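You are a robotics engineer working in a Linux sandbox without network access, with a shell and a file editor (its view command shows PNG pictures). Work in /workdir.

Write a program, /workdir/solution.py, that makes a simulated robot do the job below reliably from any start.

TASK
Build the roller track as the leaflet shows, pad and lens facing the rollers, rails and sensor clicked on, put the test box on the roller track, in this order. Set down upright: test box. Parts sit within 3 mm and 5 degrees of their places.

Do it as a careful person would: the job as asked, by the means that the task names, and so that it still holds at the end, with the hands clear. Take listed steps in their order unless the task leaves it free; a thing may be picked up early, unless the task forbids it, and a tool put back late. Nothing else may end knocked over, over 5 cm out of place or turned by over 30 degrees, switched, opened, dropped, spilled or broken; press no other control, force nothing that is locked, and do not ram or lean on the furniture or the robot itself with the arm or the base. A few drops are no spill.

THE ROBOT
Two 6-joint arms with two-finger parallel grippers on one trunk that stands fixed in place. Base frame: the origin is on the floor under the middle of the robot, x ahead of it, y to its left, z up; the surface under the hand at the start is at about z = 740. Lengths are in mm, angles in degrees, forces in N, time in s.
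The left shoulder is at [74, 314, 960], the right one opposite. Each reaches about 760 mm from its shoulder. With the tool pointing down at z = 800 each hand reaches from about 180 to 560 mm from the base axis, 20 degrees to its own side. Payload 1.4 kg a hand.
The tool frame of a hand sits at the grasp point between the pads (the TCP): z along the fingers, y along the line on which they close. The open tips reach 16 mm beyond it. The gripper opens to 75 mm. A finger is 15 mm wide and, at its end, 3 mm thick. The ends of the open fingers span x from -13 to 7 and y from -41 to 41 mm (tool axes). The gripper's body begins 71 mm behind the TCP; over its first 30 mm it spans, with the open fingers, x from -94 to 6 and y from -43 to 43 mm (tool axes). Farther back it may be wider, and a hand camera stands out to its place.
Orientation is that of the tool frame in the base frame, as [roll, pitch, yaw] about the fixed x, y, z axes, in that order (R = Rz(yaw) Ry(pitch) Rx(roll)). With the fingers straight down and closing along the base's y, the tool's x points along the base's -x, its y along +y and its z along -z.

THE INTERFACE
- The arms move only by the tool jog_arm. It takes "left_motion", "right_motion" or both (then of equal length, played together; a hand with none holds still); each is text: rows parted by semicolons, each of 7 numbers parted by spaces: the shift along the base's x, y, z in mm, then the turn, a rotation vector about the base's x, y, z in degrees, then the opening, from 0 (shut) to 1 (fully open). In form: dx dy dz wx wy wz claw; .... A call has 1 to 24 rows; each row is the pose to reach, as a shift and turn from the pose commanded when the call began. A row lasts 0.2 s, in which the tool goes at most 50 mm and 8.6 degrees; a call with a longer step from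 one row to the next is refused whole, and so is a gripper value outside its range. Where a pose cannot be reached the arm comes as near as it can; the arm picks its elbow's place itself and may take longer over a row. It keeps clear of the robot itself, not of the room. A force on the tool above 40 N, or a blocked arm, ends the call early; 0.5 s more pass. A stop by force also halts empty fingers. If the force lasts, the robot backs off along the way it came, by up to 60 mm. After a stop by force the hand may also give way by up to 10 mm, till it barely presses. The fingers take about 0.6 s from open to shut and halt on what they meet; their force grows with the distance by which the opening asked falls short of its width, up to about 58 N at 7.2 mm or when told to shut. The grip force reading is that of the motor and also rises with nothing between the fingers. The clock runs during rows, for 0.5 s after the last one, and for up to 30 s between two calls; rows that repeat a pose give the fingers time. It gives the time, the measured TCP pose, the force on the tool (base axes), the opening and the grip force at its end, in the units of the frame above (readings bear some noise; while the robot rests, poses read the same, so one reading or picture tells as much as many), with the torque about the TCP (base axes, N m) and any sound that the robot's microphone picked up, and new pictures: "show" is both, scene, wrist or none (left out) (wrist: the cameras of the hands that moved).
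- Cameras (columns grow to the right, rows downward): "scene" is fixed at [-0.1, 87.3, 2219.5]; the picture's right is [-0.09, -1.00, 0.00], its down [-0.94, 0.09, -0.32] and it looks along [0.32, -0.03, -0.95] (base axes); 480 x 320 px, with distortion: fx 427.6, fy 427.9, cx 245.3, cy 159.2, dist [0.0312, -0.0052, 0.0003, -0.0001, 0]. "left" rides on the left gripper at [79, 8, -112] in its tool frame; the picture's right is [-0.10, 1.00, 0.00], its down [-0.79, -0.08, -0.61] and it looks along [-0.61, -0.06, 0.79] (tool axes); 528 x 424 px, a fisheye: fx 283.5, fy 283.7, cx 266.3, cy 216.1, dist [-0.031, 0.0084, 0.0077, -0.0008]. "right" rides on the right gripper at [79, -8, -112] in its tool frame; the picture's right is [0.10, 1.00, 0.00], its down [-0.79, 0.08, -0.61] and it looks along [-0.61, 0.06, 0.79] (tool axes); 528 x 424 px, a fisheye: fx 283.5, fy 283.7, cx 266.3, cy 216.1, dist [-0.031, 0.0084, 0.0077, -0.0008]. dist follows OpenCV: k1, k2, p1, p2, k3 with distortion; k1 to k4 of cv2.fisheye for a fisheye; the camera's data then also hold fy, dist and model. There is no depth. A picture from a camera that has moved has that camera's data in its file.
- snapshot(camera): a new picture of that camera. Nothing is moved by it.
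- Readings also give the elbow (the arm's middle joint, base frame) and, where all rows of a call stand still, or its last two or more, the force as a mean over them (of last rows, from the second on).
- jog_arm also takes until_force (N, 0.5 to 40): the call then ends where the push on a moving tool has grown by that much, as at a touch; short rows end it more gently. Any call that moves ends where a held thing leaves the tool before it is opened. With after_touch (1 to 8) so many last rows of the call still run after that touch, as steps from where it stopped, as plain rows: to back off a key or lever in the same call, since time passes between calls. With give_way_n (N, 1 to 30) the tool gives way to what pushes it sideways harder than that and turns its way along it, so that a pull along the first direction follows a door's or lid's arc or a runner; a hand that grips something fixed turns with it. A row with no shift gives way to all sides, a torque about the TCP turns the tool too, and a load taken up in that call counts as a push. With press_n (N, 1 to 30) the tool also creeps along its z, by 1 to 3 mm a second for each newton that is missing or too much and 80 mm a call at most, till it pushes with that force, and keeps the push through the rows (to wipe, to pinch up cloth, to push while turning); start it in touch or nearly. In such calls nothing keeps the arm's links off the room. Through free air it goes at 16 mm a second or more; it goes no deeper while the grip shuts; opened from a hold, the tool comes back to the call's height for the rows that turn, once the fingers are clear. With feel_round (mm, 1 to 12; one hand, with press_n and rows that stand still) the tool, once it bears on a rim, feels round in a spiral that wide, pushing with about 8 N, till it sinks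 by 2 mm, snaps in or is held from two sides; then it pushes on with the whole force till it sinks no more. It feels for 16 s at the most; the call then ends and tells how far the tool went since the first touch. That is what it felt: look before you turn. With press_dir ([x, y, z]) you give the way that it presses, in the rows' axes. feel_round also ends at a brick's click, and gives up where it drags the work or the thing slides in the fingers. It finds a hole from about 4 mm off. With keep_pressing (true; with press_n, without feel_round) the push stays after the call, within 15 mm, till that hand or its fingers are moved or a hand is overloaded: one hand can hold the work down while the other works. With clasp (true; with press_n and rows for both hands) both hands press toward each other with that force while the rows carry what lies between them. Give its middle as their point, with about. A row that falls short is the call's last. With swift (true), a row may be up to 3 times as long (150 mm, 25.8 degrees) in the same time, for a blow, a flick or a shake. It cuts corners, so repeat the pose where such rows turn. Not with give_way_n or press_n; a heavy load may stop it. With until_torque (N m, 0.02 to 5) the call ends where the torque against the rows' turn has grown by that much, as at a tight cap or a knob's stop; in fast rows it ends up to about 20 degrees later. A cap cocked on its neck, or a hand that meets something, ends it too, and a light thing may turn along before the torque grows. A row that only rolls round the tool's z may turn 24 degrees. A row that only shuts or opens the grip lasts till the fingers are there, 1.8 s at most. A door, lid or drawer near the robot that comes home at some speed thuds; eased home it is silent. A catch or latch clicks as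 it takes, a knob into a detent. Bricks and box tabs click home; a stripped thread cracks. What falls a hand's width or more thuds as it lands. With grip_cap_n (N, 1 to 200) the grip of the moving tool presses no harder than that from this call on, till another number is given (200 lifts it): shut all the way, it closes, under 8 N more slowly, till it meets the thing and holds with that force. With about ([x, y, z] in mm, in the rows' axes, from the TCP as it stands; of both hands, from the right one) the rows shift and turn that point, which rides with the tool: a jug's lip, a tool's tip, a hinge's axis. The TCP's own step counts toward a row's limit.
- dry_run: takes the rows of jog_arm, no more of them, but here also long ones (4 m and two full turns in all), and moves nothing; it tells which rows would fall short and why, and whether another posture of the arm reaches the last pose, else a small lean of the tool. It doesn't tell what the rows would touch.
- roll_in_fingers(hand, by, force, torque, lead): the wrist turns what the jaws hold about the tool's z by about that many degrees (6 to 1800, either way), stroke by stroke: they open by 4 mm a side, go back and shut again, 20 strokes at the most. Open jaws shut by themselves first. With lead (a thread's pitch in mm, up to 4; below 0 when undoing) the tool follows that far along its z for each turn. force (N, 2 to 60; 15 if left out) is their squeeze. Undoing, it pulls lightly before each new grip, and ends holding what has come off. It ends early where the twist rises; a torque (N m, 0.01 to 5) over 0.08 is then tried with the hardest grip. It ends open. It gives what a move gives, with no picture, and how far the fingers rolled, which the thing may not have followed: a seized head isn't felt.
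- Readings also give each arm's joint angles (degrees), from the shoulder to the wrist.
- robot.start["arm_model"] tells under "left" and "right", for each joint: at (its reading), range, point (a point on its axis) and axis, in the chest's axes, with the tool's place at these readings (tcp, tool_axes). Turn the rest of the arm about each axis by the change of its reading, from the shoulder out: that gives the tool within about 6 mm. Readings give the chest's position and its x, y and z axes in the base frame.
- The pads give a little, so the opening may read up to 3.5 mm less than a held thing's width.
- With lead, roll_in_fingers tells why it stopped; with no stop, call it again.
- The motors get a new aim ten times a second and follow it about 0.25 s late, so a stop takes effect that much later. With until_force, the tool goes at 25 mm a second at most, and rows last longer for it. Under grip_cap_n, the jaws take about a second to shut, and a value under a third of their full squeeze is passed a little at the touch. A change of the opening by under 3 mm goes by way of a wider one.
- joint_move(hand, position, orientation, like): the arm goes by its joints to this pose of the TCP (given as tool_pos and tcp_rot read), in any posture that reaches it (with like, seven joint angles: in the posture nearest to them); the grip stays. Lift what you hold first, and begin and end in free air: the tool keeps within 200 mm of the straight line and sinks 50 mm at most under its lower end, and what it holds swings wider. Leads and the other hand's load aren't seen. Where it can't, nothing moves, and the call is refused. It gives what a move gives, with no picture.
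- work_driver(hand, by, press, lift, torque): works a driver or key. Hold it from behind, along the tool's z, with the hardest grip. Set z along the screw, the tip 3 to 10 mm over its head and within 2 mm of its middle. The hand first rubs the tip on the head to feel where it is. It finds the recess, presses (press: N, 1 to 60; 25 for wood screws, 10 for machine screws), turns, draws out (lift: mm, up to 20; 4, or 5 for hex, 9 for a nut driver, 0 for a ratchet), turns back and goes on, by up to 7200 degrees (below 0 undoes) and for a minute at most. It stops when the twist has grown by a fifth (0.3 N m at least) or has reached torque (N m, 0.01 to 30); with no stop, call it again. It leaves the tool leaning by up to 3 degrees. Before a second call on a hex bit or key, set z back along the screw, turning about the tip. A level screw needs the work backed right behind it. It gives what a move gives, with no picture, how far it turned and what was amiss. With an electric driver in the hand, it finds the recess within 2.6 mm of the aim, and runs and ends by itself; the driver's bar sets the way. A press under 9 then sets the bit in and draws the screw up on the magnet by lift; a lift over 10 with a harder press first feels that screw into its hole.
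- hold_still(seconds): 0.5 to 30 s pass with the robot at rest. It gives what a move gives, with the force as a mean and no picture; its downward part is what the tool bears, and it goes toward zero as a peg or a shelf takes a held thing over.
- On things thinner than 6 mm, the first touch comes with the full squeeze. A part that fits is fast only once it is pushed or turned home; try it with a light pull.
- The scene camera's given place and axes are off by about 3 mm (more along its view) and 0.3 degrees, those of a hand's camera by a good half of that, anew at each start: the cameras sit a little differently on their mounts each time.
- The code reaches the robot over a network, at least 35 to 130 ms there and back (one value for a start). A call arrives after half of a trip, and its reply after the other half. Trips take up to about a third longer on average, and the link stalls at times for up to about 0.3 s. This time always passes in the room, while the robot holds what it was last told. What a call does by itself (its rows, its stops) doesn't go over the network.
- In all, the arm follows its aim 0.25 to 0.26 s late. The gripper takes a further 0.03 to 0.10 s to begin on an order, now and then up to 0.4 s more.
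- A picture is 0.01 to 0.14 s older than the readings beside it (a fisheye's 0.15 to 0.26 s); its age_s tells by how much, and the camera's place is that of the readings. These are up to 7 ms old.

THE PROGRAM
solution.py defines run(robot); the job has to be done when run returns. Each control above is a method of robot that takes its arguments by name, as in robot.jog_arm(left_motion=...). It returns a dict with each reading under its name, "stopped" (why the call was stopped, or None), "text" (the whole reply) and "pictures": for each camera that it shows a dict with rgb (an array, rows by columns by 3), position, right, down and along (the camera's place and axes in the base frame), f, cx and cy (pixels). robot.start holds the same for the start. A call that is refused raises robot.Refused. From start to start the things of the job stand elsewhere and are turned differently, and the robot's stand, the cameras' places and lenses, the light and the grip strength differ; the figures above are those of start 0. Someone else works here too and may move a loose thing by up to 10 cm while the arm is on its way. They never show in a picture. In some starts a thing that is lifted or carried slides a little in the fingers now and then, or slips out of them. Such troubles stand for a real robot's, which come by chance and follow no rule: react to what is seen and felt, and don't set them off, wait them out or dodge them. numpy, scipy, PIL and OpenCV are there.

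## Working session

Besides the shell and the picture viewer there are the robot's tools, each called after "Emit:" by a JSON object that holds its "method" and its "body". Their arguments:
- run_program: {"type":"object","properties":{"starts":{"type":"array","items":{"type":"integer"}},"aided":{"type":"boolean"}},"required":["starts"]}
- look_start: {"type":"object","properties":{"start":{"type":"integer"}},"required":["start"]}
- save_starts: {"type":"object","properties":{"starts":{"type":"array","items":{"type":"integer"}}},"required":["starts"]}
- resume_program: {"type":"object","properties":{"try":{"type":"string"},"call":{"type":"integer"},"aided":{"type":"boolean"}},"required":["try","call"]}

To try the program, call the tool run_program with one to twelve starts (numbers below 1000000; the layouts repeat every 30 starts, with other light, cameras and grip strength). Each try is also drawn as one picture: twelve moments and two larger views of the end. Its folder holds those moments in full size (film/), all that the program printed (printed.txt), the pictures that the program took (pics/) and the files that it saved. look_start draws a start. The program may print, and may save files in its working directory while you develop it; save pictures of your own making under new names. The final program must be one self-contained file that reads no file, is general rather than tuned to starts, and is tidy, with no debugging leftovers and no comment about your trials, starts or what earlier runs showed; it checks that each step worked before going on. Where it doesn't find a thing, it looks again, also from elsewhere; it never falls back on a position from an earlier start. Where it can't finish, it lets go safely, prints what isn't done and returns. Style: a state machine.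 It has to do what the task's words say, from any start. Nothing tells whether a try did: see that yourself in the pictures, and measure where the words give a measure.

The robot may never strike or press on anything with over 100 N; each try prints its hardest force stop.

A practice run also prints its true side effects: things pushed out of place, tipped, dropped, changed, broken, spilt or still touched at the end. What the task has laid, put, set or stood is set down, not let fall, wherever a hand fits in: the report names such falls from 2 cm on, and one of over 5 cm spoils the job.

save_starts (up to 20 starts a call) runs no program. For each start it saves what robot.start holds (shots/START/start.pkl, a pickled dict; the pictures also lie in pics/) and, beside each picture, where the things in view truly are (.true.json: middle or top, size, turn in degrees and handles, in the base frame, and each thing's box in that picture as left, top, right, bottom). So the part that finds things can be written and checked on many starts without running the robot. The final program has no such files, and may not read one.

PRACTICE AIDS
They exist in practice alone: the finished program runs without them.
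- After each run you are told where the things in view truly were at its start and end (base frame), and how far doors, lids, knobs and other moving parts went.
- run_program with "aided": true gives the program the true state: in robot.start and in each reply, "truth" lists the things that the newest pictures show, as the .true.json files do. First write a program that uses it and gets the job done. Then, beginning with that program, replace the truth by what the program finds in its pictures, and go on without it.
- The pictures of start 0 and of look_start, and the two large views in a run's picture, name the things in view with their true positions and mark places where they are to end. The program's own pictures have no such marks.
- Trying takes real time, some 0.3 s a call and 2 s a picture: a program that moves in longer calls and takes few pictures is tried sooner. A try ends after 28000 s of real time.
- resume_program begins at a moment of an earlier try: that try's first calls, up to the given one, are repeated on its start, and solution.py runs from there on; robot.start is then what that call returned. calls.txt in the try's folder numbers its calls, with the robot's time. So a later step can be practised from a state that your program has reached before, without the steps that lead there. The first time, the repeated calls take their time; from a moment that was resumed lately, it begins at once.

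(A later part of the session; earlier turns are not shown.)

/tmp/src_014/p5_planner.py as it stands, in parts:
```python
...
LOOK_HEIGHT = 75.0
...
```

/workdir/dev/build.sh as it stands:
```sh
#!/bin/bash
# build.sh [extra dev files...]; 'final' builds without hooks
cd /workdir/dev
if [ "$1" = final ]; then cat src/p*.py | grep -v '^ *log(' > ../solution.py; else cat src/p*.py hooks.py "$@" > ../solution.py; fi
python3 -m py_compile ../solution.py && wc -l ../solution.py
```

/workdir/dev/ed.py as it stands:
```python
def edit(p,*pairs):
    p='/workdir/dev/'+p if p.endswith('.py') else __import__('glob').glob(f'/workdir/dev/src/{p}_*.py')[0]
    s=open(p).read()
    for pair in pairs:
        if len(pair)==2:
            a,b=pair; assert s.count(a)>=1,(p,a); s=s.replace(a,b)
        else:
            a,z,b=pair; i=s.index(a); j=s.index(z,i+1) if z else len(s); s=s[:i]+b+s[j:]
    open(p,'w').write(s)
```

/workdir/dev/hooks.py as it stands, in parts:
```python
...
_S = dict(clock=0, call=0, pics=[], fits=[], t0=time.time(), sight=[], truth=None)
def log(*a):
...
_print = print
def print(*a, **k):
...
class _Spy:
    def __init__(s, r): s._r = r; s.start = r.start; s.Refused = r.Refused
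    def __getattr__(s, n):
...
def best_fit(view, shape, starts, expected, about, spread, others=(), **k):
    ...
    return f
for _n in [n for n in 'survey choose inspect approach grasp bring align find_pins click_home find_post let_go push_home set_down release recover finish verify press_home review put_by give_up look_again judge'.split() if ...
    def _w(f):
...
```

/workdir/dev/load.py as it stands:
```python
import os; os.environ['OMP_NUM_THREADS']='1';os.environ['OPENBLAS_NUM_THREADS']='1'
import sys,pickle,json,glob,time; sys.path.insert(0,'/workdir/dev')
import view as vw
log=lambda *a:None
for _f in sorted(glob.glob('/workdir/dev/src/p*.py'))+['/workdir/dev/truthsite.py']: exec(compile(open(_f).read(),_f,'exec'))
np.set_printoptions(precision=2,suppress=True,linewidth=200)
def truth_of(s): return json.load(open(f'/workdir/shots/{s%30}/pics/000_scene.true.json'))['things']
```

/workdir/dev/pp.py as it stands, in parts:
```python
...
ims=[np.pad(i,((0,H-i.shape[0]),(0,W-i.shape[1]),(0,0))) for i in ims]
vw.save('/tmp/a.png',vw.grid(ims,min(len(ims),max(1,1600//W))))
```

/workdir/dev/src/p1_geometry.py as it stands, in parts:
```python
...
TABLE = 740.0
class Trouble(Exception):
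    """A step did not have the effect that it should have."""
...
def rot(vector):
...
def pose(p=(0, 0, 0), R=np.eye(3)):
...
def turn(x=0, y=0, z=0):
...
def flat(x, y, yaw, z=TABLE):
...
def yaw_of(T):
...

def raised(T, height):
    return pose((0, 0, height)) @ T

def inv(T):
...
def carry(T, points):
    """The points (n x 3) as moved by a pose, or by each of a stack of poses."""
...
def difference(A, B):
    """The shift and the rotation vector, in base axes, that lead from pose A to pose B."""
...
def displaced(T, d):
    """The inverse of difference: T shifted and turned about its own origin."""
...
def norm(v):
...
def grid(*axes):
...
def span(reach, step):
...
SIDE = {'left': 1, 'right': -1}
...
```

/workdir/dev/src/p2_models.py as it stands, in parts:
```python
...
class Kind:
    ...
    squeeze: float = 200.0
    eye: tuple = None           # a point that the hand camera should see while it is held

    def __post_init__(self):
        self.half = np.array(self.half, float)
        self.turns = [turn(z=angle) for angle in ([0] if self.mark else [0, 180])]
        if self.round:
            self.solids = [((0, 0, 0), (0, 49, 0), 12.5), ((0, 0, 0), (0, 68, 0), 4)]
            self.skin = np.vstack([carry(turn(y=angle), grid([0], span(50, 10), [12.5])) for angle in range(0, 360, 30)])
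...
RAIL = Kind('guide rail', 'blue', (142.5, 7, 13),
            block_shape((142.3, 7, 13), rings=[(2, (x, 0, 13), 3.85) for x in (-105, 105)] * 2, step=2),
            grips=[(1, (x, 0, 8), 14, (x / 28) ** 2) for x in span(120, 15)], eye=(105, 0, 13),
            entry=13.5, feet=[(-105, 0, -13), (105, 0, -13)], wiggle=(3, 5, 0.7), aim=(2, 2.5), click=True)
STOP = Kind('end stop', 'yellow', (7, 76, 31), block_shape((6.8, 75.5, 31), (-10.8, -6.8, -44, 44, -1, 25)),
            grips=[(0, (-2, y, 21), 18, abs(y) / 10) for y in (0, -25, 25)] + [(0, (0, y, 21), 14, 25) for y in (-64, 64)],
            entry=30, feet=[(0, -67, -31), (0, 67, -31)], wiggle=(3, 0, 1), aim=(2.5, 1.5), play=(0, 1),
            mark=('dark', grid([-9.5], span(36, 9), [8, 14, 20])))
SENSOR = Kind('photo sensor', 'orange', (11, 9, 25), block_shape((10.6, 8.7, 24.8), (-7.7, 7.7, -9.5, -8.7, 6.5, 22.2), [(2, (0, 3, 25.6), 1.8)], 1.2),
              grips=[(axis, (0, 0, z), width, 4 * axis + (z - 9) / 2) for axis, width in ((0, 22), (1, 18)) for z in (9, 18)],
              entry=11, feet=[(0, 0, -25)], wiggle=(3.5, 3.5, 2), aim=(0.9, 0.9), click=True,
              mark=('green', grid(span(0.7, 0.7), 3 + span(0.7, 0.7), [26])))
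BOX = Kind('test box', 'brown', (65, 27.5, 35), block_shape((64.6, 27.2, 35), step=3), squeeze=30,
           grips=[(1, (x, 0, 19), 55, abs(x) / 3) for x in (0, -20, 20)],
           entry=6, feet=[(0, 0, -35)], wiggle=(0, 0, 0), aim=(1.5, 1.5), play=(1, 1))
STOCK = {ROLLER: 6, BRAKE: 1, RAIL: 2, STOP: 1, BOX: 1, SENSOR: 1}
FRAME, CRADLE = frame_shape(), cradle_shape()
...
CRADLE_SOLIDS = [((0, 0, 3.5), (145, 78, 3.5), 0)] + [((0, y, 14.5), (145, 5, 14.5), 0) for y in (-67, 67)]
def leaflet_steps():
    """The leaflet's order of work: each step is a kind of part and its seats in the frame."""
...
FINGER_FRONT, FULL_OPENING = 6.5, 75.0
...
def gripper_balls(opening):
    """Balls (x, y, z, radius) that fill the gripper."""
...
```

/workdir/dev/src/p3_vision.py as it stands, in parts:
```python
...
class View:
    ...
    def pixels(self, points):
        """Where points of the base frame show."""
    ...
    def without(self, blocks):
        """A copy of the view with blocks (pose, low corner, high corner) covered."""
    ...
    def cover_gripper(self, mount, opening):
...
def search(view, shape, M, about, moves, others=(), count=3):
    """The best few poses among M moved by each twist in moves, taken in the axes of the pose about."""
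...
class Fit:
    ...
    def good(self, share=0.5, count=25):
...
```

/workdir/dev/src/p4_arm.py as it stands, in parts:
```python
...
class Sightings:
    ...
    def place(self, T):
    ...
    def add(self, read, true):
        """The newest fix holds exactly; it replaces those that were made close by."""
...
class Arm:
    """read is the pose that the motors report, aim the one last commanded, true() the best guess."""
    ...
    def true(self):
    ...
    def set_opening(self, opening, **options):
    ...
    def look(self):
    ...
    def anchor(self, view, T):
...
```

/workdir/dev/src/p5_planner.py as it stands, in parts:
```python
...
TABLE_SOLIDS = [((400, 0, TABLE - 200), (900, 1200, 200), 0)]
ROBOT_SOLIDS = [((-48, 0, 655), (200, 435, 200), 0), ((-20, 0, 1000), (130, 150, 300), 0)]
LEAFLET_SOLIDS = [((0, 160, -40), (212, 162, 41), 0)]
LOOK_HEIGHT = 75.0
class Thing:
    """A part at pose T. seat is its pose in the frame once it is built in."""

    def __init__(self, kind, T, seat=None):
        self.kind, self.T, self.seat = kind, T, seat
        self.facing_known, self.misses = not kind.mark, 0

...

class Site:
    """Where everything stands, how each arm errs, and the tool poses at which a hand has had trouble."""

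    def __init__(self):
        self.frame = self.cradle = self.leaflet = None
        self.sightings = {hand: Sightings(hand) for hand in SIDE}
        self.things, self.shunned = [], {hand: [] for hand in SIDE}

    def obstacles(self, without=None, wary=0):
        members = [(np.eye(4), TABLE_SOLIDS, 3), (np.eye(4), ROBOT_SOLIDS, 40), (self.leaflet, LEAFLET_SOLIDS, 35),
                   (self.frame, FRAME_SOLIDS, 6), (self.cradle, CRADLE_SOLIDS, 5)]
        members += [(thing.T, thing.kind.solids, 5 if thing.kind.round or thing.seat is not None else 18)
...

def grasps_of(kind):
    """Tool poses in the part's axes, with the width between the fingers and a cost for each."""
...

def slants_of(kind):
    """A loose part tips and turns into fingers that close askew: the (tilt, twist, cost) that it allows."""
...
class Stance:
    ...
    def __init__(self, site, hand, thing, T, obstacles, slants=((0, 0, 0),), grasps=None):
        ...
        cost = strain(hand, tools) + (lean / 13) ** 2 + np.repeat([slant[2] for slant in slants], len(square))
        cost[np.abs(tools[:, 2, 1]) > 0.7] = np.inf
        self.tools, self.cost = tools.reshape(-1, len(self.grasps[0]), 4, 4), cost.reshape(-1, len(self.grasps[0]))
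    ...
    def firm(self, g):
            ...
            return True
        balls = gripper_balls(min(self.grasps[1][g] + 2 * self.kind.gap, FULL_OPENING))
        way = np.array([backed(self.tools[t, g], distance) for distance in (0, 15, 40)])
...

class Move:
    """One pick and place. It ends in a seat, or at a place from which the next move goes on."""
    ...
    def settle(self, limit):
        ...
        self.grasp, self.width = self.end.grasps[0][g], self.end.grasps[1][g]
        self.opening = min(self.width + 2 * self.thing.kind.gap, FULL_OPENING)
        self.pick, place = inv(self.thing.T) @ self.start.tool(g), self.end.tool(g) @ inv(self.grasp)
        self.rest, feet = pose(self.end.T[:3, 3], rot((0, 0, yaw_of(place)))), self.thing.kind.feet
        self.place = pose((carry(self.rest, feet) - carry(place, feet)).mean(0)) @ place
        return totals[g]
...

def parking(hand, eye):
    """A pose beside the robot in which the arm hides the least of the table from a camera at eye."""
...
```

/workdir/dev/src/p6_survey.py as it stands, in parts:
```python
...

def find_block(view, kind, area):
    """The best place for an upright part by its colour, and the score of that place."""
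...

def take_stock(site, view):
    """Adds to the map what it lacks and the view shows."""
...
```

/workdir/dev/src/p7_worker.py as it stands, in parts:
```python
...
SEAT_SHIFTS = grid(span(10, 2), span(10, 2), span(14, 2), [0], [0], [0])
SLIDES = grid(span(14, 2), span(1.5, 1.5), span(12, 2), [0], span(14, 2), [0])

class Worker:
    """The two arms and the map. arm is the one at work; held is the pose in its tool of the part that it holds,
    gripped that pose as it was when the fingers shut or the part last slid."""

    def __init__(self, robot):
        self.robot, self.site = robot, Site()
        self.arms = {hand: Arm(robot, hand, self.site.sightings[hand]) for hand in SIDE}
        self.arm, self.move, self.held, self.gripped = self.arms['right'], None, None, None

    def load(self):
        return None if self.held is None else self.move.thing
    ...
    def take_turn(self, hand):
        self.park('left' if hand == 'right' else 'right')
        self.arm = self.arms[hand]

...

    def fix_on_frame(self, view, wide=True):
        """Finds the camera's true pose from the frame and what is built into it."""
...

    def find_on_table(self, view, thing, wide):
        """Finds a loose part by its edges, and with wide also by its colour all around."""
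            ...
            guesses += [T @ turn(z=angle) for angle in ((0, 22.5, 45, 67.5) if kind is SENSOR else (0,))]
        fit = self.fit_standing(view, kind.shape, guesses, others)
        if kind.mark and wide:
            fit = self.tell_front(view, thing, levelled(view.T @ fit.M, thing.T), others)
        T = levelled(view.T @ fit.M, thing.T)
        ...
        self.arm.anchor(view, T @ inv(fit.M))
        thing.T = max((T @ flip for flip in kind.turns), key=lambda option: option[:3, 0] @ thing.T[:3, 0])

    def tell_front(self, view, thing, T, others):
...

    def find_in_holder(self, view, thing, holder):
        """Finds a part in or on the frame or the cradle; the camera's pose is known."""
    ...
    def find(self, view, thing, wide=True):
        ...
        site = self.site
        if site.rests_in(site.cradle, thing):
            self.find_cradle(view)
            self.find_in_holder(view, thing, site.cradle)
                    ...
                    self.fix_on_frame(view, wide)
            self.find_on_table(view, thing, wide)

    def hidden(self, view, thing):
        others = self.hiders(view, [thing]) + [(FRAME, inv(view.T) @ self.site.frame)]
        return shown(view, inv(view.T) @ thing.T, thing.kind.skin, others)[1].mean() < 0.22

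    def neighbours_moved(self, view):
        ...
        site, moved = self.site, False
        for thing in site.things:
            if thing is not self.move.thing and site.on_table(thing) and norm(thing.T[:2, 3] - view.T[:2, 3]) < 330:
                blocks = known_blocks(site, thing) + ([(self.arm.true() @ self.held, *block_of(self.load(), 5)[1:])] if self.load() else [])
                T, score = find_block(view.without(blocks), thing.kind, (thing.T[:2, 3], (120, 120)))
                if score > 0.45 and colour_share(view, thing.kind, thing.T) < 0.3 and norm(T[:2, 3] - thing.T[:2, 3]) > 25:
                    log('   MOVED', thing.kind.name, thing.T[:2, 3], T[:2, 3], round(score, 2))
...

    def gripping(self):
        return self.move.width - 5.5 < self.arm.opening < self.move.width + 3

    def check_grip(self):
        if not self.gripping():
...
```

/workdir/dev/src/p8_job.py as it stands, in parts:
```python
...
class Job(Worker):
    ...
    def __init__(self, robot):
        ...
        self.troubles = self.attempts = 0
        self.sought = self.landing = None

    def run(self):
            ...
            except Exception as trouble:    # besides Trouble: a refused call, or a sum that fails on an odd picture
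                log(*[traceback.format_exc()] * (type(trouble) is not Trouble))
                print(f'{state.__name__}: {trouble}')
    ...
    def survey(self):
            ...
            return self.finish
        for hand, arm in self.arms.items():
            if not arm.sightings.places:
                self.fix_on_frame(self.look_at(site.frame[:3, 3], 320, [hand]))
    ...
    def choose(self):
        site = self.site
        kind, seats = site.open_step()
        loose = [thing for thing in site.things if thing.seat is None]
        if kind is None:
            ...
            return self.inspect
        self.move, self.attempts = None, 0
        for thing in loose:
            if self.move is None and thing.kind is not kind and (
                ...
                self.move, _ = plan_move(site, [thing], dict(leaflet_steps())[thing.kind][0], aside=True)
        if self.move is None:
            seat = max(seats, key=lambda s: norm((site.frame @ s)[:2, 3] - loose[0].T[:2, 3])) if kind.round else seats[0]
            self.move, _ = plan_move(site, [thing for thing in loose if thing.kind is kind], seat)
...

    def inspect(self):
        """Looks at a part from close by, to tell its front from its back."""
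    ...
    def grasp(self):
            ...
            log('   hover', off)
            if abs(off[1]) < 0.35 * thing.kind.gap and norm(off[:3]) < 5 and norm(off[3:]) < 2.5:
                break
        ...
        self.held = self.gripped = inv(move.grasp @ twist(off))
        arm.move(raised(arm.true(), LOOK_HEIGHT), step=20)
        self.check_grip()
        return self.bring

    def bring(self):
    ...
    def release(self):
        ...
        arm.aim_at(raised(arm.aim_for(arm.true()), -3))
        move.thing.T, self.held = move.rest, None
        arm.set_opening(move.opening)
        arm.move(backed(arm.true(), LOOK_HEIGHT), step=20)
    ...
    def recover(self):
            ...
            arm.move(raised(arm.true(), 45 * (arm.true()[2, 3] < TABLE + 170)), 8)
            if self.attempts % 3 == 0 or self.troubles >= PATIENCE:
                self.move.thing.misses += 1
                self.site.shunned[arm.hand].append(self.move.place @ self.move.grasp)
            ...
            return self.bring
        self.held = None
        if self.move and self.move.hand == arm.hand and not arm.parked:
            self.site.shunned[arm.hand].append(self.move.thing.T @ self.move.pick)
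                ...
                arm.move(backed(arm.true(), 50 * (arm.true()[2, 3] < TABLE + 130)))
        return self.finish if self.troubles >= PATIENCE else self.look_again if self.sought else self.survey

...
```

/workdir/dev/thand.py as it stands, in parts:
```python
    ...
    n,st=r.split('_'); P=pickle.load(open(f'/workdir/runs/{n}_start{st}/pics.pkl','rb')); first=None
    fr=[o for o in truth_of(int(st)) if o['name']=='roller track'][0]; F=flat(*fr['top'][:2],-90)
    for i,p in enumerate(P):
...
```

```bash
cd /workdir/dev; cat > t.py <<'E'
from thand import *
P=pickle.load(open('/workdir/runs/019_start89/pics.pkl','rb'))
site=site_of(P[-1]['state'])
t=min((t for t in site.things if t.kind is RAIL),key=lambda t:t.T[0,3]); ob=site.obstacles(without=t)
for tilt in (-33,-22,22,33):
  st=Stance(site,'left',t,t.T,ob,[(tilt,0,0)])
  i=np.unravel_index((st.cost+st.grasps[2]).argmin(),st.cost.shape); T=st.tools[i]
  b=robot_balls('left',T[None],gripper_balls(34)); d=ob.distances(*b)[0]
  print(tilt,st.cost[i],T[:3,2],T[:3,3],d[:3],np.argsort(d)[:3],np.sort(d)[:3])
E
python3 t.py
```

```text
-33 6.443786982248517 [-0.54  0.01 -0.84] [171.98 149.27 766.5 ] [ 2.67 -5.13 32.56] [1 0 2] [-5.13  2.67 32.56]
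-22 2.863905325443786 [-0.37  0.01 -0.93] [171.98 149.27 764.67] [ 2.72 -4.31 17.69] [1 0 2] [-4.31  2.72 17.69]
22 4.6531064008362355 [ 0.37  0.25 -0.9 ] [171.98 149.27 764.67] [  2.09 -55.12 -55.55] [2 1 0] [-55.55 -55.12   2.09]
33 8.294652255271558 [ 0.53  0.25 -0.81] [171.98 149.27 766.5 ] [  2.1  -63.45 -70.4 ] [2 1 0] [-70.4  -63.45   2.1 ]
```

```bash
cd /workdir/dev; cat > t.py <<'E'
from thand import *
ims=[]
for r,i in (('019_start70',71),('019_start70',59),('019_start84',None)):
    P=pickle.load(open(f'/workdir/runs/{r}/pics.pkl','rb'))
    if i is None: i=[k for k,p in enumerate(P) if p['step']=='inspect' ][-1]
    p=P[i]; v=view_of(p); st=int(r.split('start')[1])
    fr=[o for o in truth_of(st) if o['name']=='roller track'][0]; v.T=flat(*fr['top'][:2],-90)@inv(p['state']['frame'])@v.T
    im=v.rgb.copy()
    for z,c in ((860,(255,0,0)),(840,(0,255,0)),(820,(0,255,255))):
        for uv in v.pixels(grid([160],span(430,12),[z])): cv2.circle(im,tuple(uv.round().astype(int).tolist()),1,c,-1)
    ims.append(np.ascontiguousarray((255*(im[::-1,::-1]/255)**.6).astype('u1')))
vw.save('/tmp/a.png',vw.grid(ims,3))
E
python3 t.py
```

```text
(no output)
```

View /tmp/a.png

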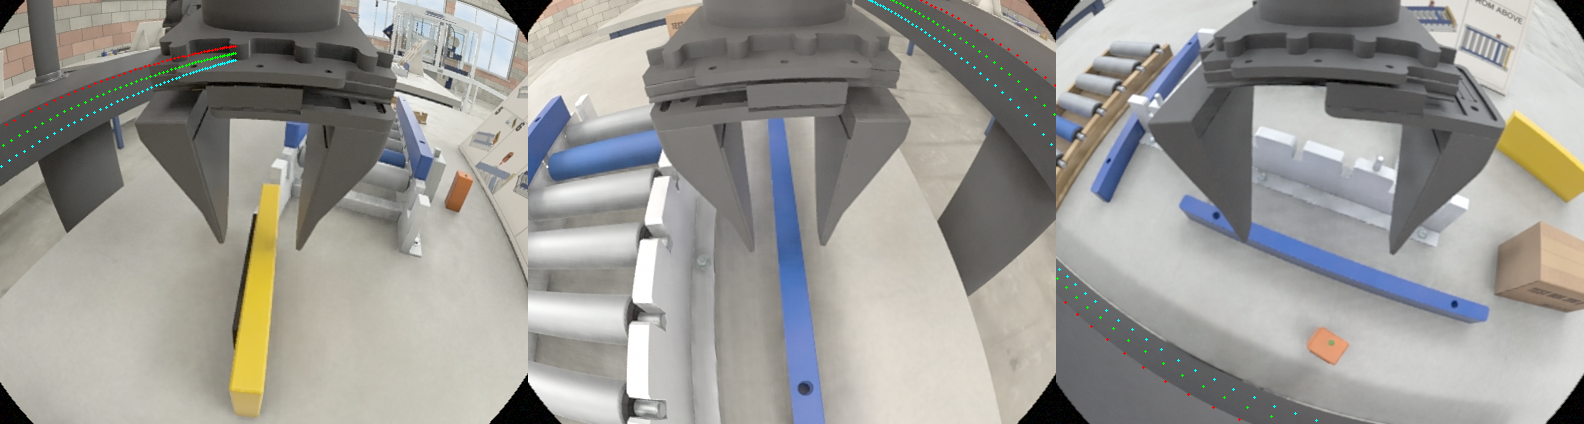

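```bash
cd /workdir/dev; cp -r src /tmp/src_019; cat > e.py <<'E'
from ed import edit
edit('p1',("def raised(T, height):",'''def upright(T):
    return T[2, 2] > 0.9


def raised(T, height):'''))
edit('p2',
 ("    eye: tuple = None           # a point that the hand camera should see while it is held\n",
  "    eye: tuple = None           # a point that the hand camera should see while it is held\n    falls: tuple = ()           # the turns by which it can topple\n"),
 ("        if self.round:\n            self.solids","        self.lies = [raised(np.eye(4), self.half[2])] + [\n            raised(turn(*fall), -carry(turn(*fall), self.shape.points)[:, 2].min()) for fall in self.falls]\n        if self.round:\n            self.solids"),
 ("aim=(2, 2.5), click=True)","aim=(2, 2.5), click=True,\n            falls=((90, 0, 0), (-90, 0, 0)))"),
 ("[8, 14, 20])))","[8, 14, 20])), falls=((0, 90, 0), (0, -83, 0)))"),
 ("[26])))","[26])),\n              falls=((90, 0, 0), (-90, 0, 0), (0, 90, 0), (0, -90, 0)))"),
 ("aim=(1.5, 1.5), play=(1, 1))","aim=(1.5, 1.5), play=(1, 1), falls=((90, 0, 0), (-90, 0, 0)))"))
for p in 'p5','p7','p8': edit(p,('facing_known','sure'))
edit('p5',
 ("ROBOT_SOLIDS = ","LEAFLET_SOLIDS","ROBOT_SOLIDS = [((40, 0, 835), (118, 432, 26), 0), ((-20, 0, 900), (130, 150, 400), 0)]\n"),
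 ('''    """A part at pose T. seat is its pose in the frame once it is built in."""''',
  '''    """A part at pose T. seat is its pose in the frame once it is built in; sure, whether it is known how it faces."""'''),
 ('''    """Where everything stands, how each arm errs, and the tool poses at which a hand has had trouble."""''',
  '''    """Where everything stands, how each arm errs, and the tool poses at which a hand has had trouble.

    waiting holds the solids of an arm that stands still while the other works close by.
    """'''),
 ("self.things, self.shunned = [], {hand: [] for hand in SIDE}","self.things, self.waiting, self.shunned = [], [], {hand: [] for hand in SIDE}"),
 ("(self.cradle, CRADLE_SOLIDS, 5)]","(self.cradle, CRADLE_SOLIDS, 5), (np.eye(4), self.waiting, 30)]"),
 ("class Site:",'''def arm_solids(hand, tool, opening):
    middles, radii = robot_balls(hand, tool[None], gripper_balls(round(opening)))
    return [(middle, (0, 0, 0), radius) for middle, radius in zip(middles[0], radii)]


class Site:'''),
 ("def grasps_of(kind):","def slants_of(kind):",'''def grasps_of(kind, grips):
    """Tool poses in the part's axes, with the width between the fingers and a cost for each."""
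    tools, widths, costs = [], [], []
    itself, thin = Obstacles([(np.eye(4), kind.solids, 1)]), np.eye(3)[kind.half[:2].argmin()]
    for axis, point, width, cost in grips:
        closing, body = np.eye(3)[axis], gripper_balls(opening_for(kind, width))
        body, ahead = body[body[:, 2] < -45], (0, 0, -1) if axis < 2 else -np.sign(point) * thin
        for y in (closing, -closing):
            for lean in span(75, 3.75 if kind is SENSOR else 7.5):
                z = rot(lean * closing) @ ahead
                G = pose(point, np.c_[np.cross(y, z), y, z])
                crowding = 0.5 * max(0, 14 - itself.distances(carry(G, body[:, :3]), body[:, 3]).min()) ** 2
                if crowding < 50:
                    tools.append(G)
                    widths.append(width)
                    costs.append(cost + crowding + (blindness(kind, G) if axis < 2 else 0))
    return np.array(tools), np.array(widths), np.array(costs)


def opening_for(kind, width):
    return min(width + 2 * kind.gap, FULL_OPENING)


def lying_grips(kind):
    """Grips on a part that lies on its side: the sensor is taken by its sides, the others by top and bottom."""
    axes, depth = np.eye(3), np.maximum(19 - kind.half, kind.half - 14)
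    if kind is SENSOR:
        return [(1 - up, side * depth[up] * axes[up] + (0, 0, 12), 2 * kind.half[1 - up], 0) for up in (0, 1) for side in (1, -1)]
    up = kind.half[:2].argmin()
    return [(2, side * depth[up] * axes[up] + along * axes[1 - up], 2 * kind.half[2], 0) for side in (1, -1) for along in (-50, 50)]


GRASPS = {kind: grasps_of(kind, kind.grips) for kind in STOCK}


'''),
 ("cost[np.abs(tools[:, 2, 1]) > 0.7] = np.inf","cost[np.abs(tools[:, 2, 1]) > 0.8] = np.inf"),
 ("gripper_balls(min(self.grasps[1][g] + 2 * self.kind.gap, FULL_OPENING))","gripper_balls(opening_for(self.kind, self.grasps[1][g]))"),
 ("min(self.width + 2 * self.thing.kind.gap, FULL_OPENING)","opening_for(self.thing.kind, self.width)"),
 ("        self.rest, feet = pose(self.end.T[:3, 3], rot((0, 0, yaw_of(place)))), self.thing.kind.feet\n",
  "        self.rest, feet = facing_like(self.thing.kind, self.end.T, place), self.thing.kind.feet\n"),
 ("class Move:",'''def facing_like(kind, T, like):
    """Of the poses that a part looks the same in, the one that is turned least from another."""
    return max((T @ flip for flip in kind.turns), key=lambda option: option[:3, 0] @ like[:3, 0])


class Move:'''),
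 ("def parking(hand, eye):",'''def plan_taking(site, thing, T, giver, tool, opening, limit=1000.0):
    """The move by which the other hand takes a part that the giver's tool holds at pose T, and its cost."""
    site = copy.copy(site)
    site.waiting = arm_solids(giver, tool, opening)
    stance = Stance(site, OTHER[giver], thing, T, site.obstacles(without=thing))
    return cheapest([(0, [Move(thing, stance, stance, None)])], limit)


def plan_righting(site, thing):
    """The move that begins to stand up a part that has toppled, or None.

    One hand can stand the sensor up. The other parts are held out half upright, for the other hand to take.
    """
    obstacles, grasps = site.obstacles(without=thing), grasps_of(thing.kind, lying_grips(thing.kind))
    starts = [Stance(site, hand, thing, thing.T, obstacles, grasps=grasps) for hand in SIDE]

    def moves_to(T):
        return [Move(thing, start, Stance(site, start.hand, thing, T, obstacles, grasps=grasps), None) for start in starts]

    if thing.kind is SENSOR:
        return cheapest([(crowding, [move]) for T, crowding in site.spots(thing) for move in moves_to(T)])[0]
    best, limit = None, 1000.0
    half_way = rot(45 * np.cross(thing.T[:3, 2], (0, 0, 1))) @ thing.T[:3, :3]
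    offers = [move for x, yaw in grid([300, 380], range(0, 360, 15)) for move in moves_to(flat(x, 0, yaw, TABLE + 210) @ pose(R=half_way))]
    for move in sorted(offers, key=Move.bound):
        cost = move.settle(limit)
        if cost < limit:
            taking, more = plan_taking(site, thing, move.place, move.hand, move.place @ move.grasp, move.opening, limit - cost)
            if taking:
                best, limit = move, cost + more
    log('   righting', limit)
    return best


def parking(hand, eye):'''))
edit('p1',("DOWN = ","OTHER = {'left': 'right', 'right': 'left'}\nDOWN = "))
edit('p6',
 ("def find_block(view, kind, area):","def take_stock",'''def find_block(view, kind, area, lie=None):
    """The best place for a part by its colour, and the score of that place. It is upright unless a lie is given."""
    lie = kind.lies[0] if lie is None else lie
    half, yaws = np.abs(np.rint(lie[:3, :3])) @ kind.half, range(0, 180, int(min(600 / kind.half.max(), 30)))
    (score, T), = match_pattern(view, colours(view)[kind.colour] - 0.35, block_pattern(half), yaws, area)
    return T @ lie, score


'''))
edit('p7',
 ("SLIDES = ","AIR_SHIFTS = grid(span(20, 2.5), span(20, 2.5), span(20, 2.5), [0], [0], span(4, 4))\nSLIDES = "),
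 ('''    """The two arms and the map. arm is''','''    def __init__''','''    """The two arms and the map.

    arm is the one at work. held is the pose in its tool of the part that it holds, gripped that pose as it was when
    the fingers shut or the part last slid. giver is the arm that holds a part out for the other to take.
    dropped are the kinds of part that have slipped out, and may no longer be upright.
    """

'''),
 ("None, None, None\n","None, None, None\n        self.giver, self.dropped = None, set()\n"),
 ("        self.park('left' if hand == 'right' else 'right')\n","        if not self.giver:\n            self.park(OTHER[hand])\n"),
 ("    def fix_on_frame(",'''    def surroundings(self, view, thing):
        return self.hiders(view, [thing]) + [(FRAME, inv(view.T) @ self.site.frame)]

    def fix_on_frame('''),
 ("    def find_on_table(","        fit = self.fit_standing(view, kind.shape, guesses",'''    def find_by_colour(self, view, thing, lie=None, load=()):
        blocks = known_blocks(self.site, thing) + list(load)
        return find_block(view.without(blocks), thing.kind, (thing.T[:2, 3], (120, 120)), lie)

    def find_on_table(self, view, thing, wide):
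        """Finds a loose part by its edges, and with wide also by its colour all around."""
        kind, others, guesses = thing.kind, self.surroundings(view, thing), [thing.T]
        if wide and upright(thing.T):
            T, score = self.find_by_colour(view, thing)
            log('   colour', round(score, 2), difference(thing.T, T)[:2], round(yaw_of(T) - yaw_of(thing.T)))
            guesses += [T @ turn(z=angle) for angle in ((0, 22.5, 45, 67.5) if kind is SENSOR else (0,))]
'''),
 ("        if kind.mark and wide:\n","        if kind.mark and wide and upright(thing.T):\n"),
 ("        thing.T = max((T @ flip for flip in kind.turns), key=lambda option: option[:3, 0] @ thing.T[:3, 0])\n","        thing.T = facing_like(kind, T, thing.T)\n"),
 ("    def find_in_holder(",'''    def tell_lie(self, view, thing):
        """Finds whether a part that has slipped out stands or lies, and which way: its foot will have moved least."""
        kind, others, options = thing.kind, self.surroundings(view, thing), []
        foot = grid([-1, 1], [-1, 1], [-1]) * kind.half
        for lie in kind.lies:
            found, _ = self.find_by_colour(view, thing, lie)
            for T in (found, displaced(found, (0, 0, 0, 0, 0, 180))):
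                fit = self.fit_standing(view, kind.shape, [T], others)
                T = levelled(view.T @ fit.M, T)
                if fit.good(0.55, 20) and colour_share(view, kind, view.T @ fit.M, others) > 0.45:
                    mark = mark_rating(view, kind, view.T @ fit.M, others) / 3 if kind.mark else 0
                    options.append((fit.share + mark - norm(carry(T, foot) - carry(thing.T, foot)).mean() / 250, T))
                    log('   lie', T[:3, 2], T[:3, 3], '%.2f %.2f %.2f' % (fit.share, mark, options[-1][0]))
        if not options:
            raise Trouble(f'the {kind.name} is not where it fell')
        thing.T = max(options, key=lambda option: option[0])[1]
        thing.sure = not (kind.mark and upright(thing.T))

    def find_offered(self, view, thing):
        """Finds the camera's true pose from the part that the other hand holds out."""
        view.cover_gripper(inv(self.giver.true()) @ view.T, self.giver.opening)
        shape, expected = thing.kind.shape, inv(view.T) @ thing.T
        starts = [expected] + search(view, shape, expected, expected, AIR_SHIFTS)
        fit = best_fit(view, shape, starts, expected, expected, (12, 12, 12, 3, 3, 3))
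        if not (fit.good(0.55, 30) and colour_share(view, thing.kind, view.T @ fit.M) > 0.45):
            raise Trouble(f'the {thing.kind.name} is not seen in the other hand')
        self.arm.anchor(view, thing.T @ inv(fit.M))

    def find_in_holder('''),
 ("        if site.rests_in(site.cradle, thing):\n            self.find_cradle(view)","        if self.giver:\n            self.find_offered(view, thing)\n        elif site.rests_in(site.cradle, thing):\n            self.find_cradle(view)"),
 ("            self.find_on_table(view, thing, wide)\n\n    def hidden","            if thing.kind in self.dropped and not thing.sure:\n                self.tell_lie(view, thing)\n            self.find_on_table(view, thing, wide)\n\n    def hidden"),
 ("        others = self.hiders(view, [thing]) + [(FRAME, inv(view.T) @ self.site.frame)]\n        return shown(view, inv(view.T) @ thing.T, thing.kind.skin, others)","        return shown(view, inv(view.T) @ thing.T, thing.kind.skin, self.surroundings(view, thing))"),
 ("                blocks = known_blocks(site, thing) + ([","                if score > 0.45","                T, score = self.find_by_colour(view, thing)\n"),
 ("def find_by_colour(self, view, thing, lie=None, load=()):\n        blocks = known_blocks(self.site, thing) + list(load)\n        return find_block(view.without(blocks),","def find_by_colour(self, view, thing, lie=None):\n        return find_block(view.without(known_blocks(self.site, thing)),"),
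 ("thing.T, thing.sure, moved = T, not thing.kind.mark, True","thing.T, thing.sure, moved = T, not thing.kind.mark and thing.kind not in self.dropped, True"),
 ("    def gripping(self):","    def check_grip",'''    def gripping(self):
        return self.move.width - 5.5 < self.arm.opening < self.move.width + 3

'''))
edit('p8',
 ("self.sought = self.landing = None","self.sought = self.landing = self.given = None"),
 ("        for hand, arm in self.arms.items():\n            if not arm.sightings","        for thing in site.things:\n            thing.sure &= thing.seat is not None or thing.kind not in self.dropped\n        for hand, arm in self.arms.items():\n            if not arm.sightings"),
 ("        kind, seats = site.open_step()\n        loose","        if self.giver:\n            return self.reach_over\n        kind, seats = site.open_step()\n        loose"),
 ("        self.move, self.attempts = None, 0\n","        if self.move is None:\n            print(f'There is no way",'''        self.move, self.attempts = self.plan(kind, seats, loose), 0
'''),
 ("    def inspect(self):",'''    def plan(self, kind, seats, loose):
        """What has toppled is stood up first; then what is in the way is put by; then the step itself is done."""
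        site = self.site
        for thing in loose:
            if thing.kind.falls and not upright(thing.T):
                return plan_righting(site, thing)
        for thing in loose:
            if thing.kind is not kind and (site.in_the_way(thing) or kind is RAIL and len(seats) == 2 and gets_hemmed_in(site, thing)):
                move, _ = plan_move(site, [thing], dict(leaflet_steps())[thing.kind][0], aside=True)
                if move:
                    return move
        seat = max(seats, key=lambda s: norm((site.frame @ s)[:2, 3] - loose[0].T[:2, 3])) if kind.round else seats[0]
        return plan_move(site, [thing for thing in loose if thing.kind is kind], seat)[0]

    def inspect(self):'''),
 ("abs(off[1]) < 0.35 * thing.kind.gap","abs(off[1]) < 0.18 * (move.opening - move.width)"),
 ("        arm.move(raised(arm.true(), LOOK_HEIGHT), step=20)\n        self.check_grip()\n        return self.bring\n",
  '''        if self.giver:
            return self.take_over
        arm.move((backed if self.site.on_table(thing) else raised)(arm.true(), LOOK_HEIGHT), step=20)
        self.check_grip()
        return self.bring if upright(move.rest) else self.offer

    def offer(self):
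        """Holds out a part that had toppled."""
        arm = self.arm
        self.travel(self.tool_for(0), 0.8)
        view = arm.look()
        self.check_grip()
        self.find_in_hand(view, True)
        self.move.thing.T = arm.true() @ self.held
        self.site.waiting = arm_solids(arm.hand, arm.true(), arm.opening)
        self.giver, self.given, self.held, self.arm = arm, (self.move, self.held), None, self.arms[OTHER[arm.hand]]
        return self.reach_over

    def reach_over(self):
        giver, (move, held) = self.giver, self.given
        self.attempts += 1
        if self.attempts <= 3 and self.troubles < PATIENCE:
            self.move = plan_taking(self.site, move.thing, move.thing.T, giver.hand, giver.true(), move.opening)[0]
            if self.move:
                return self.approach
        self.park(OTHER[giver.hand])
        self.site.shunned[giver.hand].append(move.place @ move.grasp)
        self.arm, self.move, self.held, self.gripped, self.giver, self.site.waiting = giver, move, held, held, None, []
        raise Trouble(f'the other hand cannot take the {move.thing.kind.name}')

    def take_over(self):
        """Both hands hold the part: the giver lets go and clears away."""
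        taker, giver, held = self.arm, self.giver, self.held
        self.giver, self.held, self.site.waiting = None, None, arm_solids(taker.hand, taker.true(), taker.opening)
        try:
            giver.set_opening(self.given[0].opening)
            giver.move(backed(giver.true(), LOOK_HEIGHT), step=20)
            self.park(giver.hand)
        finally:
            self.arm, self.held, self.site.waiting = taker, held, []
            self.move = plan_ending(self.site, self.move, held) or self.move
        return self.bring
'''),
 ("        move.thing.T, self.held = move.rest, None\n","        move.thing.T, move.thing.sure, self.held = move.rest, upright(move.thing.T) or not move.thing.kind.falls, None\n"),
 ("            if self.attempts % 3 == 0 or self.troubles >= PATIENCE:\n","            if not upright(self.move.rest):\n                self.move.place = self.move.rest = self.move.start.T @ self.move.pick @ inv(self.move.grasp)\n            elif self.attempts % 3 == 0 or self.troubles >= PATIENCE:\n"),
 ("        self.held = None\n        if self.move and self.move.hand","        if self.load() and self.load().kind.falls:\n            self.dropped.add(self.load().kind)\n            self.load().sure = False\n        self.held = None\n        if self.move and self.move.hand"),
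 ("        return self.finish if self.troubles >= PATIENCE else self.look_again","        if self.giver:\n            return self.reach_over\n        return self.finish if self.troubles >= PATIENCE else self.look_again"),
 ("                log(*[traceback.format_exc()] * (type(trouble) is not Trouble))","                log(traceback.format_exc()) if type(trouble) is not Trouble else None"))
edit('hooks.py',("'survey choose inspect","'offer reach_over take_over survey choose inspect"))
E
python3 e.py; cat > t.py <<'E'
from thand import *
import load
load.log=print
P=pickle.load(open('/workdir/runs/019_start89/pics.pkl','rb'))
site=site_of(P[-1]['state']); t=min((t for t in site.things if t.kind is RAIL),key=lambda t:t.T[0,3])
m,c=plan_move(site,[t],pose((0,-67,71))); print(c,m and (m.hand,m.seat is not None,(t.T@m.pick)[:3,2]))
for s in (10,4,22,2):
  for k in (RAIL,STOP,SENSOR,BOX):
    site=site_from_truth(truth_of(s),s); t=[t for t in site.things if t.kind is k][0]; lie=k.lies[1+s%2]
    t.T=raised(t.T,-k.half[2])@lie; t0=time.time(); m=plan_righting(site,t)
    if not m: print(s,k.name,None); continue
    print(s,k.name,'%.0fs'%(time.time()-t0),m.hand,'pick',(t.T@m.pick)[:3,2],'place',m.place[:3,3],(m.place@m.grasp)[:3,2],m.grasp[:3,3],end=' ')
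    if k is not SENSOR:
        b,c=plan_taking(site,t,m.place,m.hand,m.place@m.grasp,m.opening); print(round(c),(b.place@b.grasp)[:3,2],carry(inv(m.place),(b.place@b.grasp)[:3,3]),end='')
    print()
E
python3 t.py
```

```text
99.23197826906137 ('left', True, array([-0.54,  0.01, -0.84]))
   righting 40.075502643231864
10 guide rail 5s right pick [-0.   -0.13 -0.99] place [300.   0. 950.] [ 0.08  0.71 -0.7 ] [ 50. -12.   0.] 26 [-0.08 -0.71 -0.7 ] [-30.  -0.   8.]
   righting 43.46040239776707
10 end stop 3s right pick [ 0.04 -0.13 -0.99] place [380.   0. 950.] [-0.25  0.67 -0.7 ] [-12.  50.   0.] 27 [ 0.25 -0.67 -0.7 ] [ -2. -25.  21.]
10 photo sensor None
   righting 47.956926528204534
10 test box 5s right pick [ 0.37 -0.11 -0.92] place [380.   0. 950.] [-0.17  0.74 -0.65] [50.  13.5  0. ] 31 [ 0.48 -0.52 -0.71] [-20.   0.  19.]
   righting 117.89656774033591
4 guide rail 2s right pick [ 0.01  0.38 -0.92] place [380.  -0. 950.] [ 0.23  0.72 -0.65] [ 50. -12.   0.] 28 [ 0.28 -0.65 -0.7 ] [-45.   0.   8.]
   righting 42.4619395856496
4 end stop 2s right pick [ 0.06 -0.12 -0.99] place [380.   0. 950.] [-0.21  0.68 -0.7 ] [-12.  50.   0.] 27 [ 0.21 -0.68 -0.7 ] [ -2. -25.  21.]
4 photo sensor 2s left pick [-0.07 -0.7  -0.71] place [255. 359. 765.] [ 0.   -0.71 -0.71] [ 0. 10. 12.] 
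   righting 47.56149118646
4 test box 3s right pick [-0. -0. -1.] place [380.   0. 950.] [ 0.19  0.68 -0.71] [-50.  -13.5  -0. ] 24 [-0.07 -0.71 -0.7 ] [ 0.  0. 19.]
   righting 51.74642124128247
22 guide rail 10s right pick [-0. -0. -1.] place [300.   0. 950.] [-0.22  0.67 -0.71] [50. 12.  0.] 39 [ 0.22 -0.67 -0.71] [-45.   0.   8.]
   righting 48.89521470347738
22 end stop 3s right pick [ 0.07  0.11 -0.99] place [380.   0. 950.] [-0.24  0.67 -0.7 ] [-12.  50.   0.] 27 [ 0.24 -0.67 -0.7 ] [ -2. -25.  21.]
22 photo sensor None
   righting 48.68681901875255
22 test box 4s right pick [ 0.05 -0.12 -0.99] place [380.   0. 950.] [ 0.21  0.68 -0.7 ] [-50.   13.5   0. ] 36 [ 0.3  -0.7  -0.65] [20.  0. 19.]
   righting 39.67819496352302
2 guide rail 5s left pick [-0.  0. -1.] place [300.   0. 950.] [ 0.3  -0.64 -0.71] [50. 12.  0.] 27 [-0.18  0.69 -0.7 ] [-30.   0.   8.]
   righting 1000.0
2 end stop None
2 photo sensor None
   righting 47.307804776418564
2 test box 5s right pick [-0.  0. -1.] place [380.   0. 950.] [-0.01  0.71 -0.71] [-50.   13.5   0. ] 35 [ 0.39 -0.65 -0.65] [20.  0. 19.]
```

```bash
cd /workdir/dev; cat > e.py <<'E'
from ed import edit
edit('p5',
 ("    if thing.kind is SENSOR:\n        return cheapest","    best, limit = None, 1000.0\n    half_way",'''    if thing.kind is SENSOR:
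        spots = site.spots(thing)
        direct, _ = cheapest([(crowding, [move]) for T, crowding in spots for move in moves_to(T)], 120)
        lie = pose((0, 0, thing.T[2, 3] - TABLE - SENSOR.half[2]), thing.T[:3, :3])
        return direct or cheapest([(crowding, [move, Move(thing, move.end, then.end, None)])
                                   for T, crowding in spots for move, then in zip(moves_to(T @ lie), moves_to(T))])[0]
'''),
 ("    One hand can stand the sensor up. The other parts are held out half upright, for the other hand to take.","    One hand can stand the sensor up, if need be after laying it where there is more room.\n    The other parts are held out half upright, for the other hand to take."))
edit('p8',("return self.bring if upright(move.rest) else self.offer","return self.bring if move.rest[2, 3] < TABLE + 150 else self.offer"))
E
python3 e.py; cat > tlie.py <<'E'
from thand import *
import load
class A: 
    def anchor(s,v,T): v.T=T
def trial(r,i,name,k=None):
    n,st=r.split('_'); P=pickle.load(open(f'/workdir/runs/{n}_start{st}/pics.pkl','rb')); p=P[i]
    w=Worker.__new__(Worker); w.site=site_of(p['state']); w.held=None; w.arm=A(); w.arm.mount=p['mount']
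    t=w.site.things[p['state']['target']] if p['state']['target'] is not None else [t for t in w.site.things if t.kind.name==name][0]
    v=view_of(p); v.T=p.get('T0',p['T']); t0=time.time(); b=t.T
    try: w.tell_lie(v,t)
    except Trouble as e: print(e)
    print(r,i,t.kind.name,'%.1fs'%(time.time()-t0),b[:3,3],'->',t.T[:3,3],t.T[:3,2],[(o['centre'],o['tilt']) for o in p['truth'] if o['name']==name])
load.log=lambda *a: 'lie' in a[0] and print(*a)
trial('019_70',72,'end stop'); trial('019_70',73,'end stop'); trial('014_4',73,'guide rail'); trial('019_70',60,'guide rail'); trial('019_82',54,'guide rail'); trial('019_82',81,'test box')
for s in (10,22,2):
    k=SENSOR; site=site_from_truth(truth_of(s),s); t=[t for t in site.things if t.kind is k][0]; lie=k.lies[1+s%2]
    t.T=raised(t.T,-k.half[2])@lie; t0=time.time(); m=plan_righting(site,t)
    print(s,k.name,'%.0fs'%(time.time()-t0),m and (m.hand,'pick',(t.T@m.pick)[:3,2],'place',m.place[:3,3],(m.place@m.grasp)[:3,2],m.grasp[:3,3]))
E
python3 tlie.py
```

```text
   lie [-0.98 -0.18  0.12] [ 444.91 -185.07  750.84] 0.87 0.00 0.80
   lie [0.98 0.18 0.12] [ 445.24 -183.53  750.84] 0.78 0.00 0.14
019_70 72 end stop 3.3s [ 468.02 -187.02  771.  ] -> [ 444.91 -185.07  750.84] [-0.98 -0.18  0.12] [([438.0, -177.0, 748.0], 84)]
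   lie [-0.98 -0.19  0.12] [ 446.77 -182.34  750.84] 0.86 0.00 0.79
   lie [0.98 0.18 0.12] [ 445.48 -182.92  750.84] 0.64 0.00 0.00
019_70 73 end stop 3.4s [ 468.02 -187.02  771.  ] -> [ 446.77 -182.34  750.84] [-0.98 -0.19  0.12] [([438.0, -177.0, 748.0], 84)]
   lie [1.   0.05 0.  ] [275.02 -81.16 747.  ] 0.81 0.00 0.75
   lie [-1.   -0.05  0.  ] [275.04 -81.1  747.  ] 0.82 0.00 -0.33
   lie [-1.   -0.05  0.  ] [275.04 -81.09 747.  ] 0.82 0.00 0.68
   lie [1.   0.05 0.  ] [275.02 -81.16 747.  ] 0.81 0.00 -0.33
014_4 73 guide rail 4.0s [257.35 -70.06 753.  ] -> [275.02 -81.16 747.  ] [1.   0.05 0.  ] [([210.0, -167.0, 753.0], 0), ([270.0, -75.0, 747.0], 90)]
   lie [0. 0. 1.] [370.6  128.54 753.  ] 0.78 0.00 0.58
   lie [0. 0. 1.] [370.6  128.52 753.  ] 0.78 0.00 -0.37
   lie [ 1.   -0.03  0.  ] [375.58  91.57 747.  ] 0.63 0.00 0.55
   lie [-1.    0.03  0.  ] [375.57  91.56 747.  ] 0.65 0.00 -0.50
   lie [-1.    0.03  0.  ] [375.58  91.58 747.  ] 0.65 0.00 0.55
   lie [ 1.   -0.03  0.  ] [375.58  91.56 747.  ] 0.63 0.00 -0.51
019_70 60 guide rail 3.4s [370.39  78.52 753.  ] -> [370.6  128.54 753.  ] [0. 0. 1.] [([572.0, 109.0, 811.0], 0), ([367.0, 83.0, 753.0], 0)]
   lie [0. 0. 1.] [ 326.49 -201.17  753.  ] 0.86 0.00 0.83
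   lie [0. 0. 1.] [ 326.49 -201.17  753.  ] 0.86 0.00 -0.29
   lie [1.   0.09 0.  ] [ 333.61 -210.7   747.  ] 0.60 0.00 0.51
   lie [-1.   -0.09  0.  ] [ 333.61 -210.71  747.  ] 0.62 0.00 -0.53
   lie [-1.   -0.09  0.  ] [ 333.61 -210.71  747.  ] 0.62 0.00 0.51
   lie [1.   0.09 0.  ] [ 333.61 -210.71  747.  ] 0.60 0.00 -0.54
019_82 54 guide rail 3.8s [ 327.82 -194.11  753.  ] -> [ 326.49 -201.17  753.  ] [0. 0. 1.] [([250.0, -143.0, 753.0], 0), ([327.0, -192.0, 753.0], 0)]
   lie [0. 0. 1.] [ 422.51 -539.4   775.  ] 0.85 0.00 0.83
   lie [0. 0. 1.] [ 422.51 -539.4   775.  ] 0.85 0.00 0.28
   lie [0.92 0.39 0.  ] [ 429.54 -536.29  767.2 ] 0.61 0.00 0.39
   lie [-0.92 -0.39  0.  ] [ 429.54 -536.29  767.2 ] 0.61 0.00 0.03
   lie [-0.92 -0.39  0.  ] [ 429.54 -536.29  767.2 ] 0.61 0.00 0.36
   lie [0.92 0.39 0.  ] [ 429.54 -536.29  767.2 ] 0.61 0.00 0.05
019_82 81 test box 3.0s [ 420.98 -534.33  775.  ] -> [ 422.51 -539.4   775.  ] [0. 0. 1.] [([428.0, -528.0, 775.0], 0)]
10 photo sensor 7s None
22 photo sensor 7s None
2 photo sensor 6s None
```

```bash
cd /workdir/dev; cat > e.py <<'E'
from ed import edit
edit('p5',
 ("def grasps_of(kind, grips):","def grasps_of(kind, grips, leans):"),
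 ("for lean in span(75, 3.75 if kind is SENSOR else 7.5):","for lean in leans:"),
 ("grasps_of(kind, kind.grips) for","grasps_of(kind, kind.grips, span(75, 3.75 if kind is SENSOR else 7.5)) for"),
 ("    obstacles, grasps = site.obstacles(without=thing), grasps_of","    def moves_to",'''    obstacles, small = site.obstacles(without=thing), thing.kind is SENSOR
    grasps = grasps_of(thing.kind, lying_grips(thing.kind), span(135 if small else 60, 7.5))
    slants = slants_of(SENSOR) if small else [(0, 0, 0)]
    starts = [Stance(site, hand, thing, thing.T, obstacles, slants, grasps) for hand in SIDE]

'''),
 ("    if thing.kind is SENSOR:\n        spots","    if small:\n        spots"))
edit('p7',
 ("                fit = self.fit_standing(view, kind.shape, [T], others)\n                T = levelled(view.T @ fit.M, T)\n","                fit = self.fit_standing(view, kind.shape, [pose((*thing.T[:2, 3], T[2, 3]), T[:3, :3]), T], others)\n                T = levelled(view.T @ fit.M, T)\n"),
 ("norm(carry(T, foot) - carry(thing.T, foot)).mean() / 250","min(norm(carry(T, foot) - carry(thing.T, foot)).mean(), 40) / 400"))
E
python3 e.py; python3 tlie.py | grep -v "^   lie"
```

```text
019_70 72 end stop 6.0s [ 468.02 -187.02  771.  ] -> [ 444.91 -185.07  750.84] [-0.98 -0.18  0.12] [([438.0, -177.0, 748.0], 84)]
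019_70 73 end stop 6.2s [ 468.02 -187.02  771.  ] -> [ 446.77 -182.34  750.84] [-0.98 -0.19  0.12] [([438.0, -177.0, 748.0], 84)]
014_4 73 guide rail 7.0s [257.35 -70.06 753.  ] -> [275.02 -81.16 747.  ] [1.   0.05 0.  ] [([210.0, -167.0, 753.0], 0), ([270.0, -75.0, 747.0], 90)]
019_70 60 guide rail 6.4s [370.39  78.52 753.  ] -> [369.04  82.33 753.  ] [0. 0. 1.] [([572.0, 109.0, 811.0], 0), ([367.0, 83.0, 753.0], 0)]
019_82 54 guide rail 6.8s [ 327.82 -194.11  753.  ] -> [ 326.49 -201.17  753.  ] [0. 0. 1.] [([250.0, -143.0, 753.0], 0), ([327.0, -192.0, 753.0], 0)]
019_82 81 test box 5.4s [ 420.98 -534.33  775.  ] -> [ 422.51 -539.4   775.  ] [0. 0. 1.] [([428.0, -528.0, 775.0], 0)]
10 photo sensor 9s None
22 photo sensor 6s ('right', 'pick', array([ 0.46, -0.4 , -0.79]), 'place', array([ 255., -441.,  765.]), array([ 0.4 ,  0.69, -0.61]), array([ 0., 10., 12.]))
2 photo sensor 7s ('right', 'pick', array([ 0.26,  0.03, -0.97]), 'place', array([ 555. , -341. ,  749.5]), array([-0.03,  0.26, -0.97]), array([ 0., 10., 12.]))
```

```bash
cd /workdir/dev; cat > topple.py <<'E'


# practice scenario: knock one part over, then let the program stand it up again
_plan, _open = Job.plan, Arm.set_opening
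def _code(): return (_S['start'] // 30) % 10 if _S['start'] >= 30000 else 0
def _plan2(self, kind, seats, loose):
    if not _code(): return _plan(self, kind, seats, loose)
    k = [RAIL, STOP, SENSOR, BOX][(_code() - 1) % 4]
    if 'topple' not in _S:
        _S['topple'] = True
        t = max((t for t in loose if t.kind is k), key=lambda t: self.site.obstacles(t).distances(t.T[None, :3, 3], 0, slice(1, None)).min())
        ob = self.site.obstacles(without=t)
        return cheapest([(0, [Move(t, s, s, None)]) for s in [Stance(self.site, h, t, t.T, ob) for h in SIDE]])[0]
    if any(not upright(t.T) for t in loose if t.kind is k): return _plan(self, kind, seats, loose)
    _print('SCENARIO OVER', self.troubles)
Job.plan = _plan2
def _open2(self, opening, **k):
    if opening or _S.get('topple') is not True: return _open(self, opening, **k)
    _S['topple'] = False; j = _S['job']; t = j.move.thing; T = self.true()
    tip = carry(T, (0, 0, 16))[2]; T = raised(T, TABLE + 2 * t.kind.half[2] - (5 if t.kind is RAIL else 9) - tip)
    self.move(T, 8); way = T[:3, 1] * (1, 1, 0) * (1 if _code() < 5 else -1)
    far = 10 + {RAIL: 17, STOP: 30, SENSOR: 24, BOX: 48}[t.kind]
    self.move(pose(way * far) @ T, 10); self.move(raised(pose(way * far) @ T, 50), 20)
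    j.held = inv(j.move.grasp); raise Trouble('toppled')
Arm.set_opening = _open2
E
./build.sh topple.py; python3 -c "print([30000+30*c+l for c,l in ((1,14),(5,17),(2,10),(6,19),(3,8),(7,13),(4,14),(1,2))])"
```

```text
2294 ../solution.py
[30044, 30167, 30070, 30199, 30098, 30223, 30134, 30032]
```

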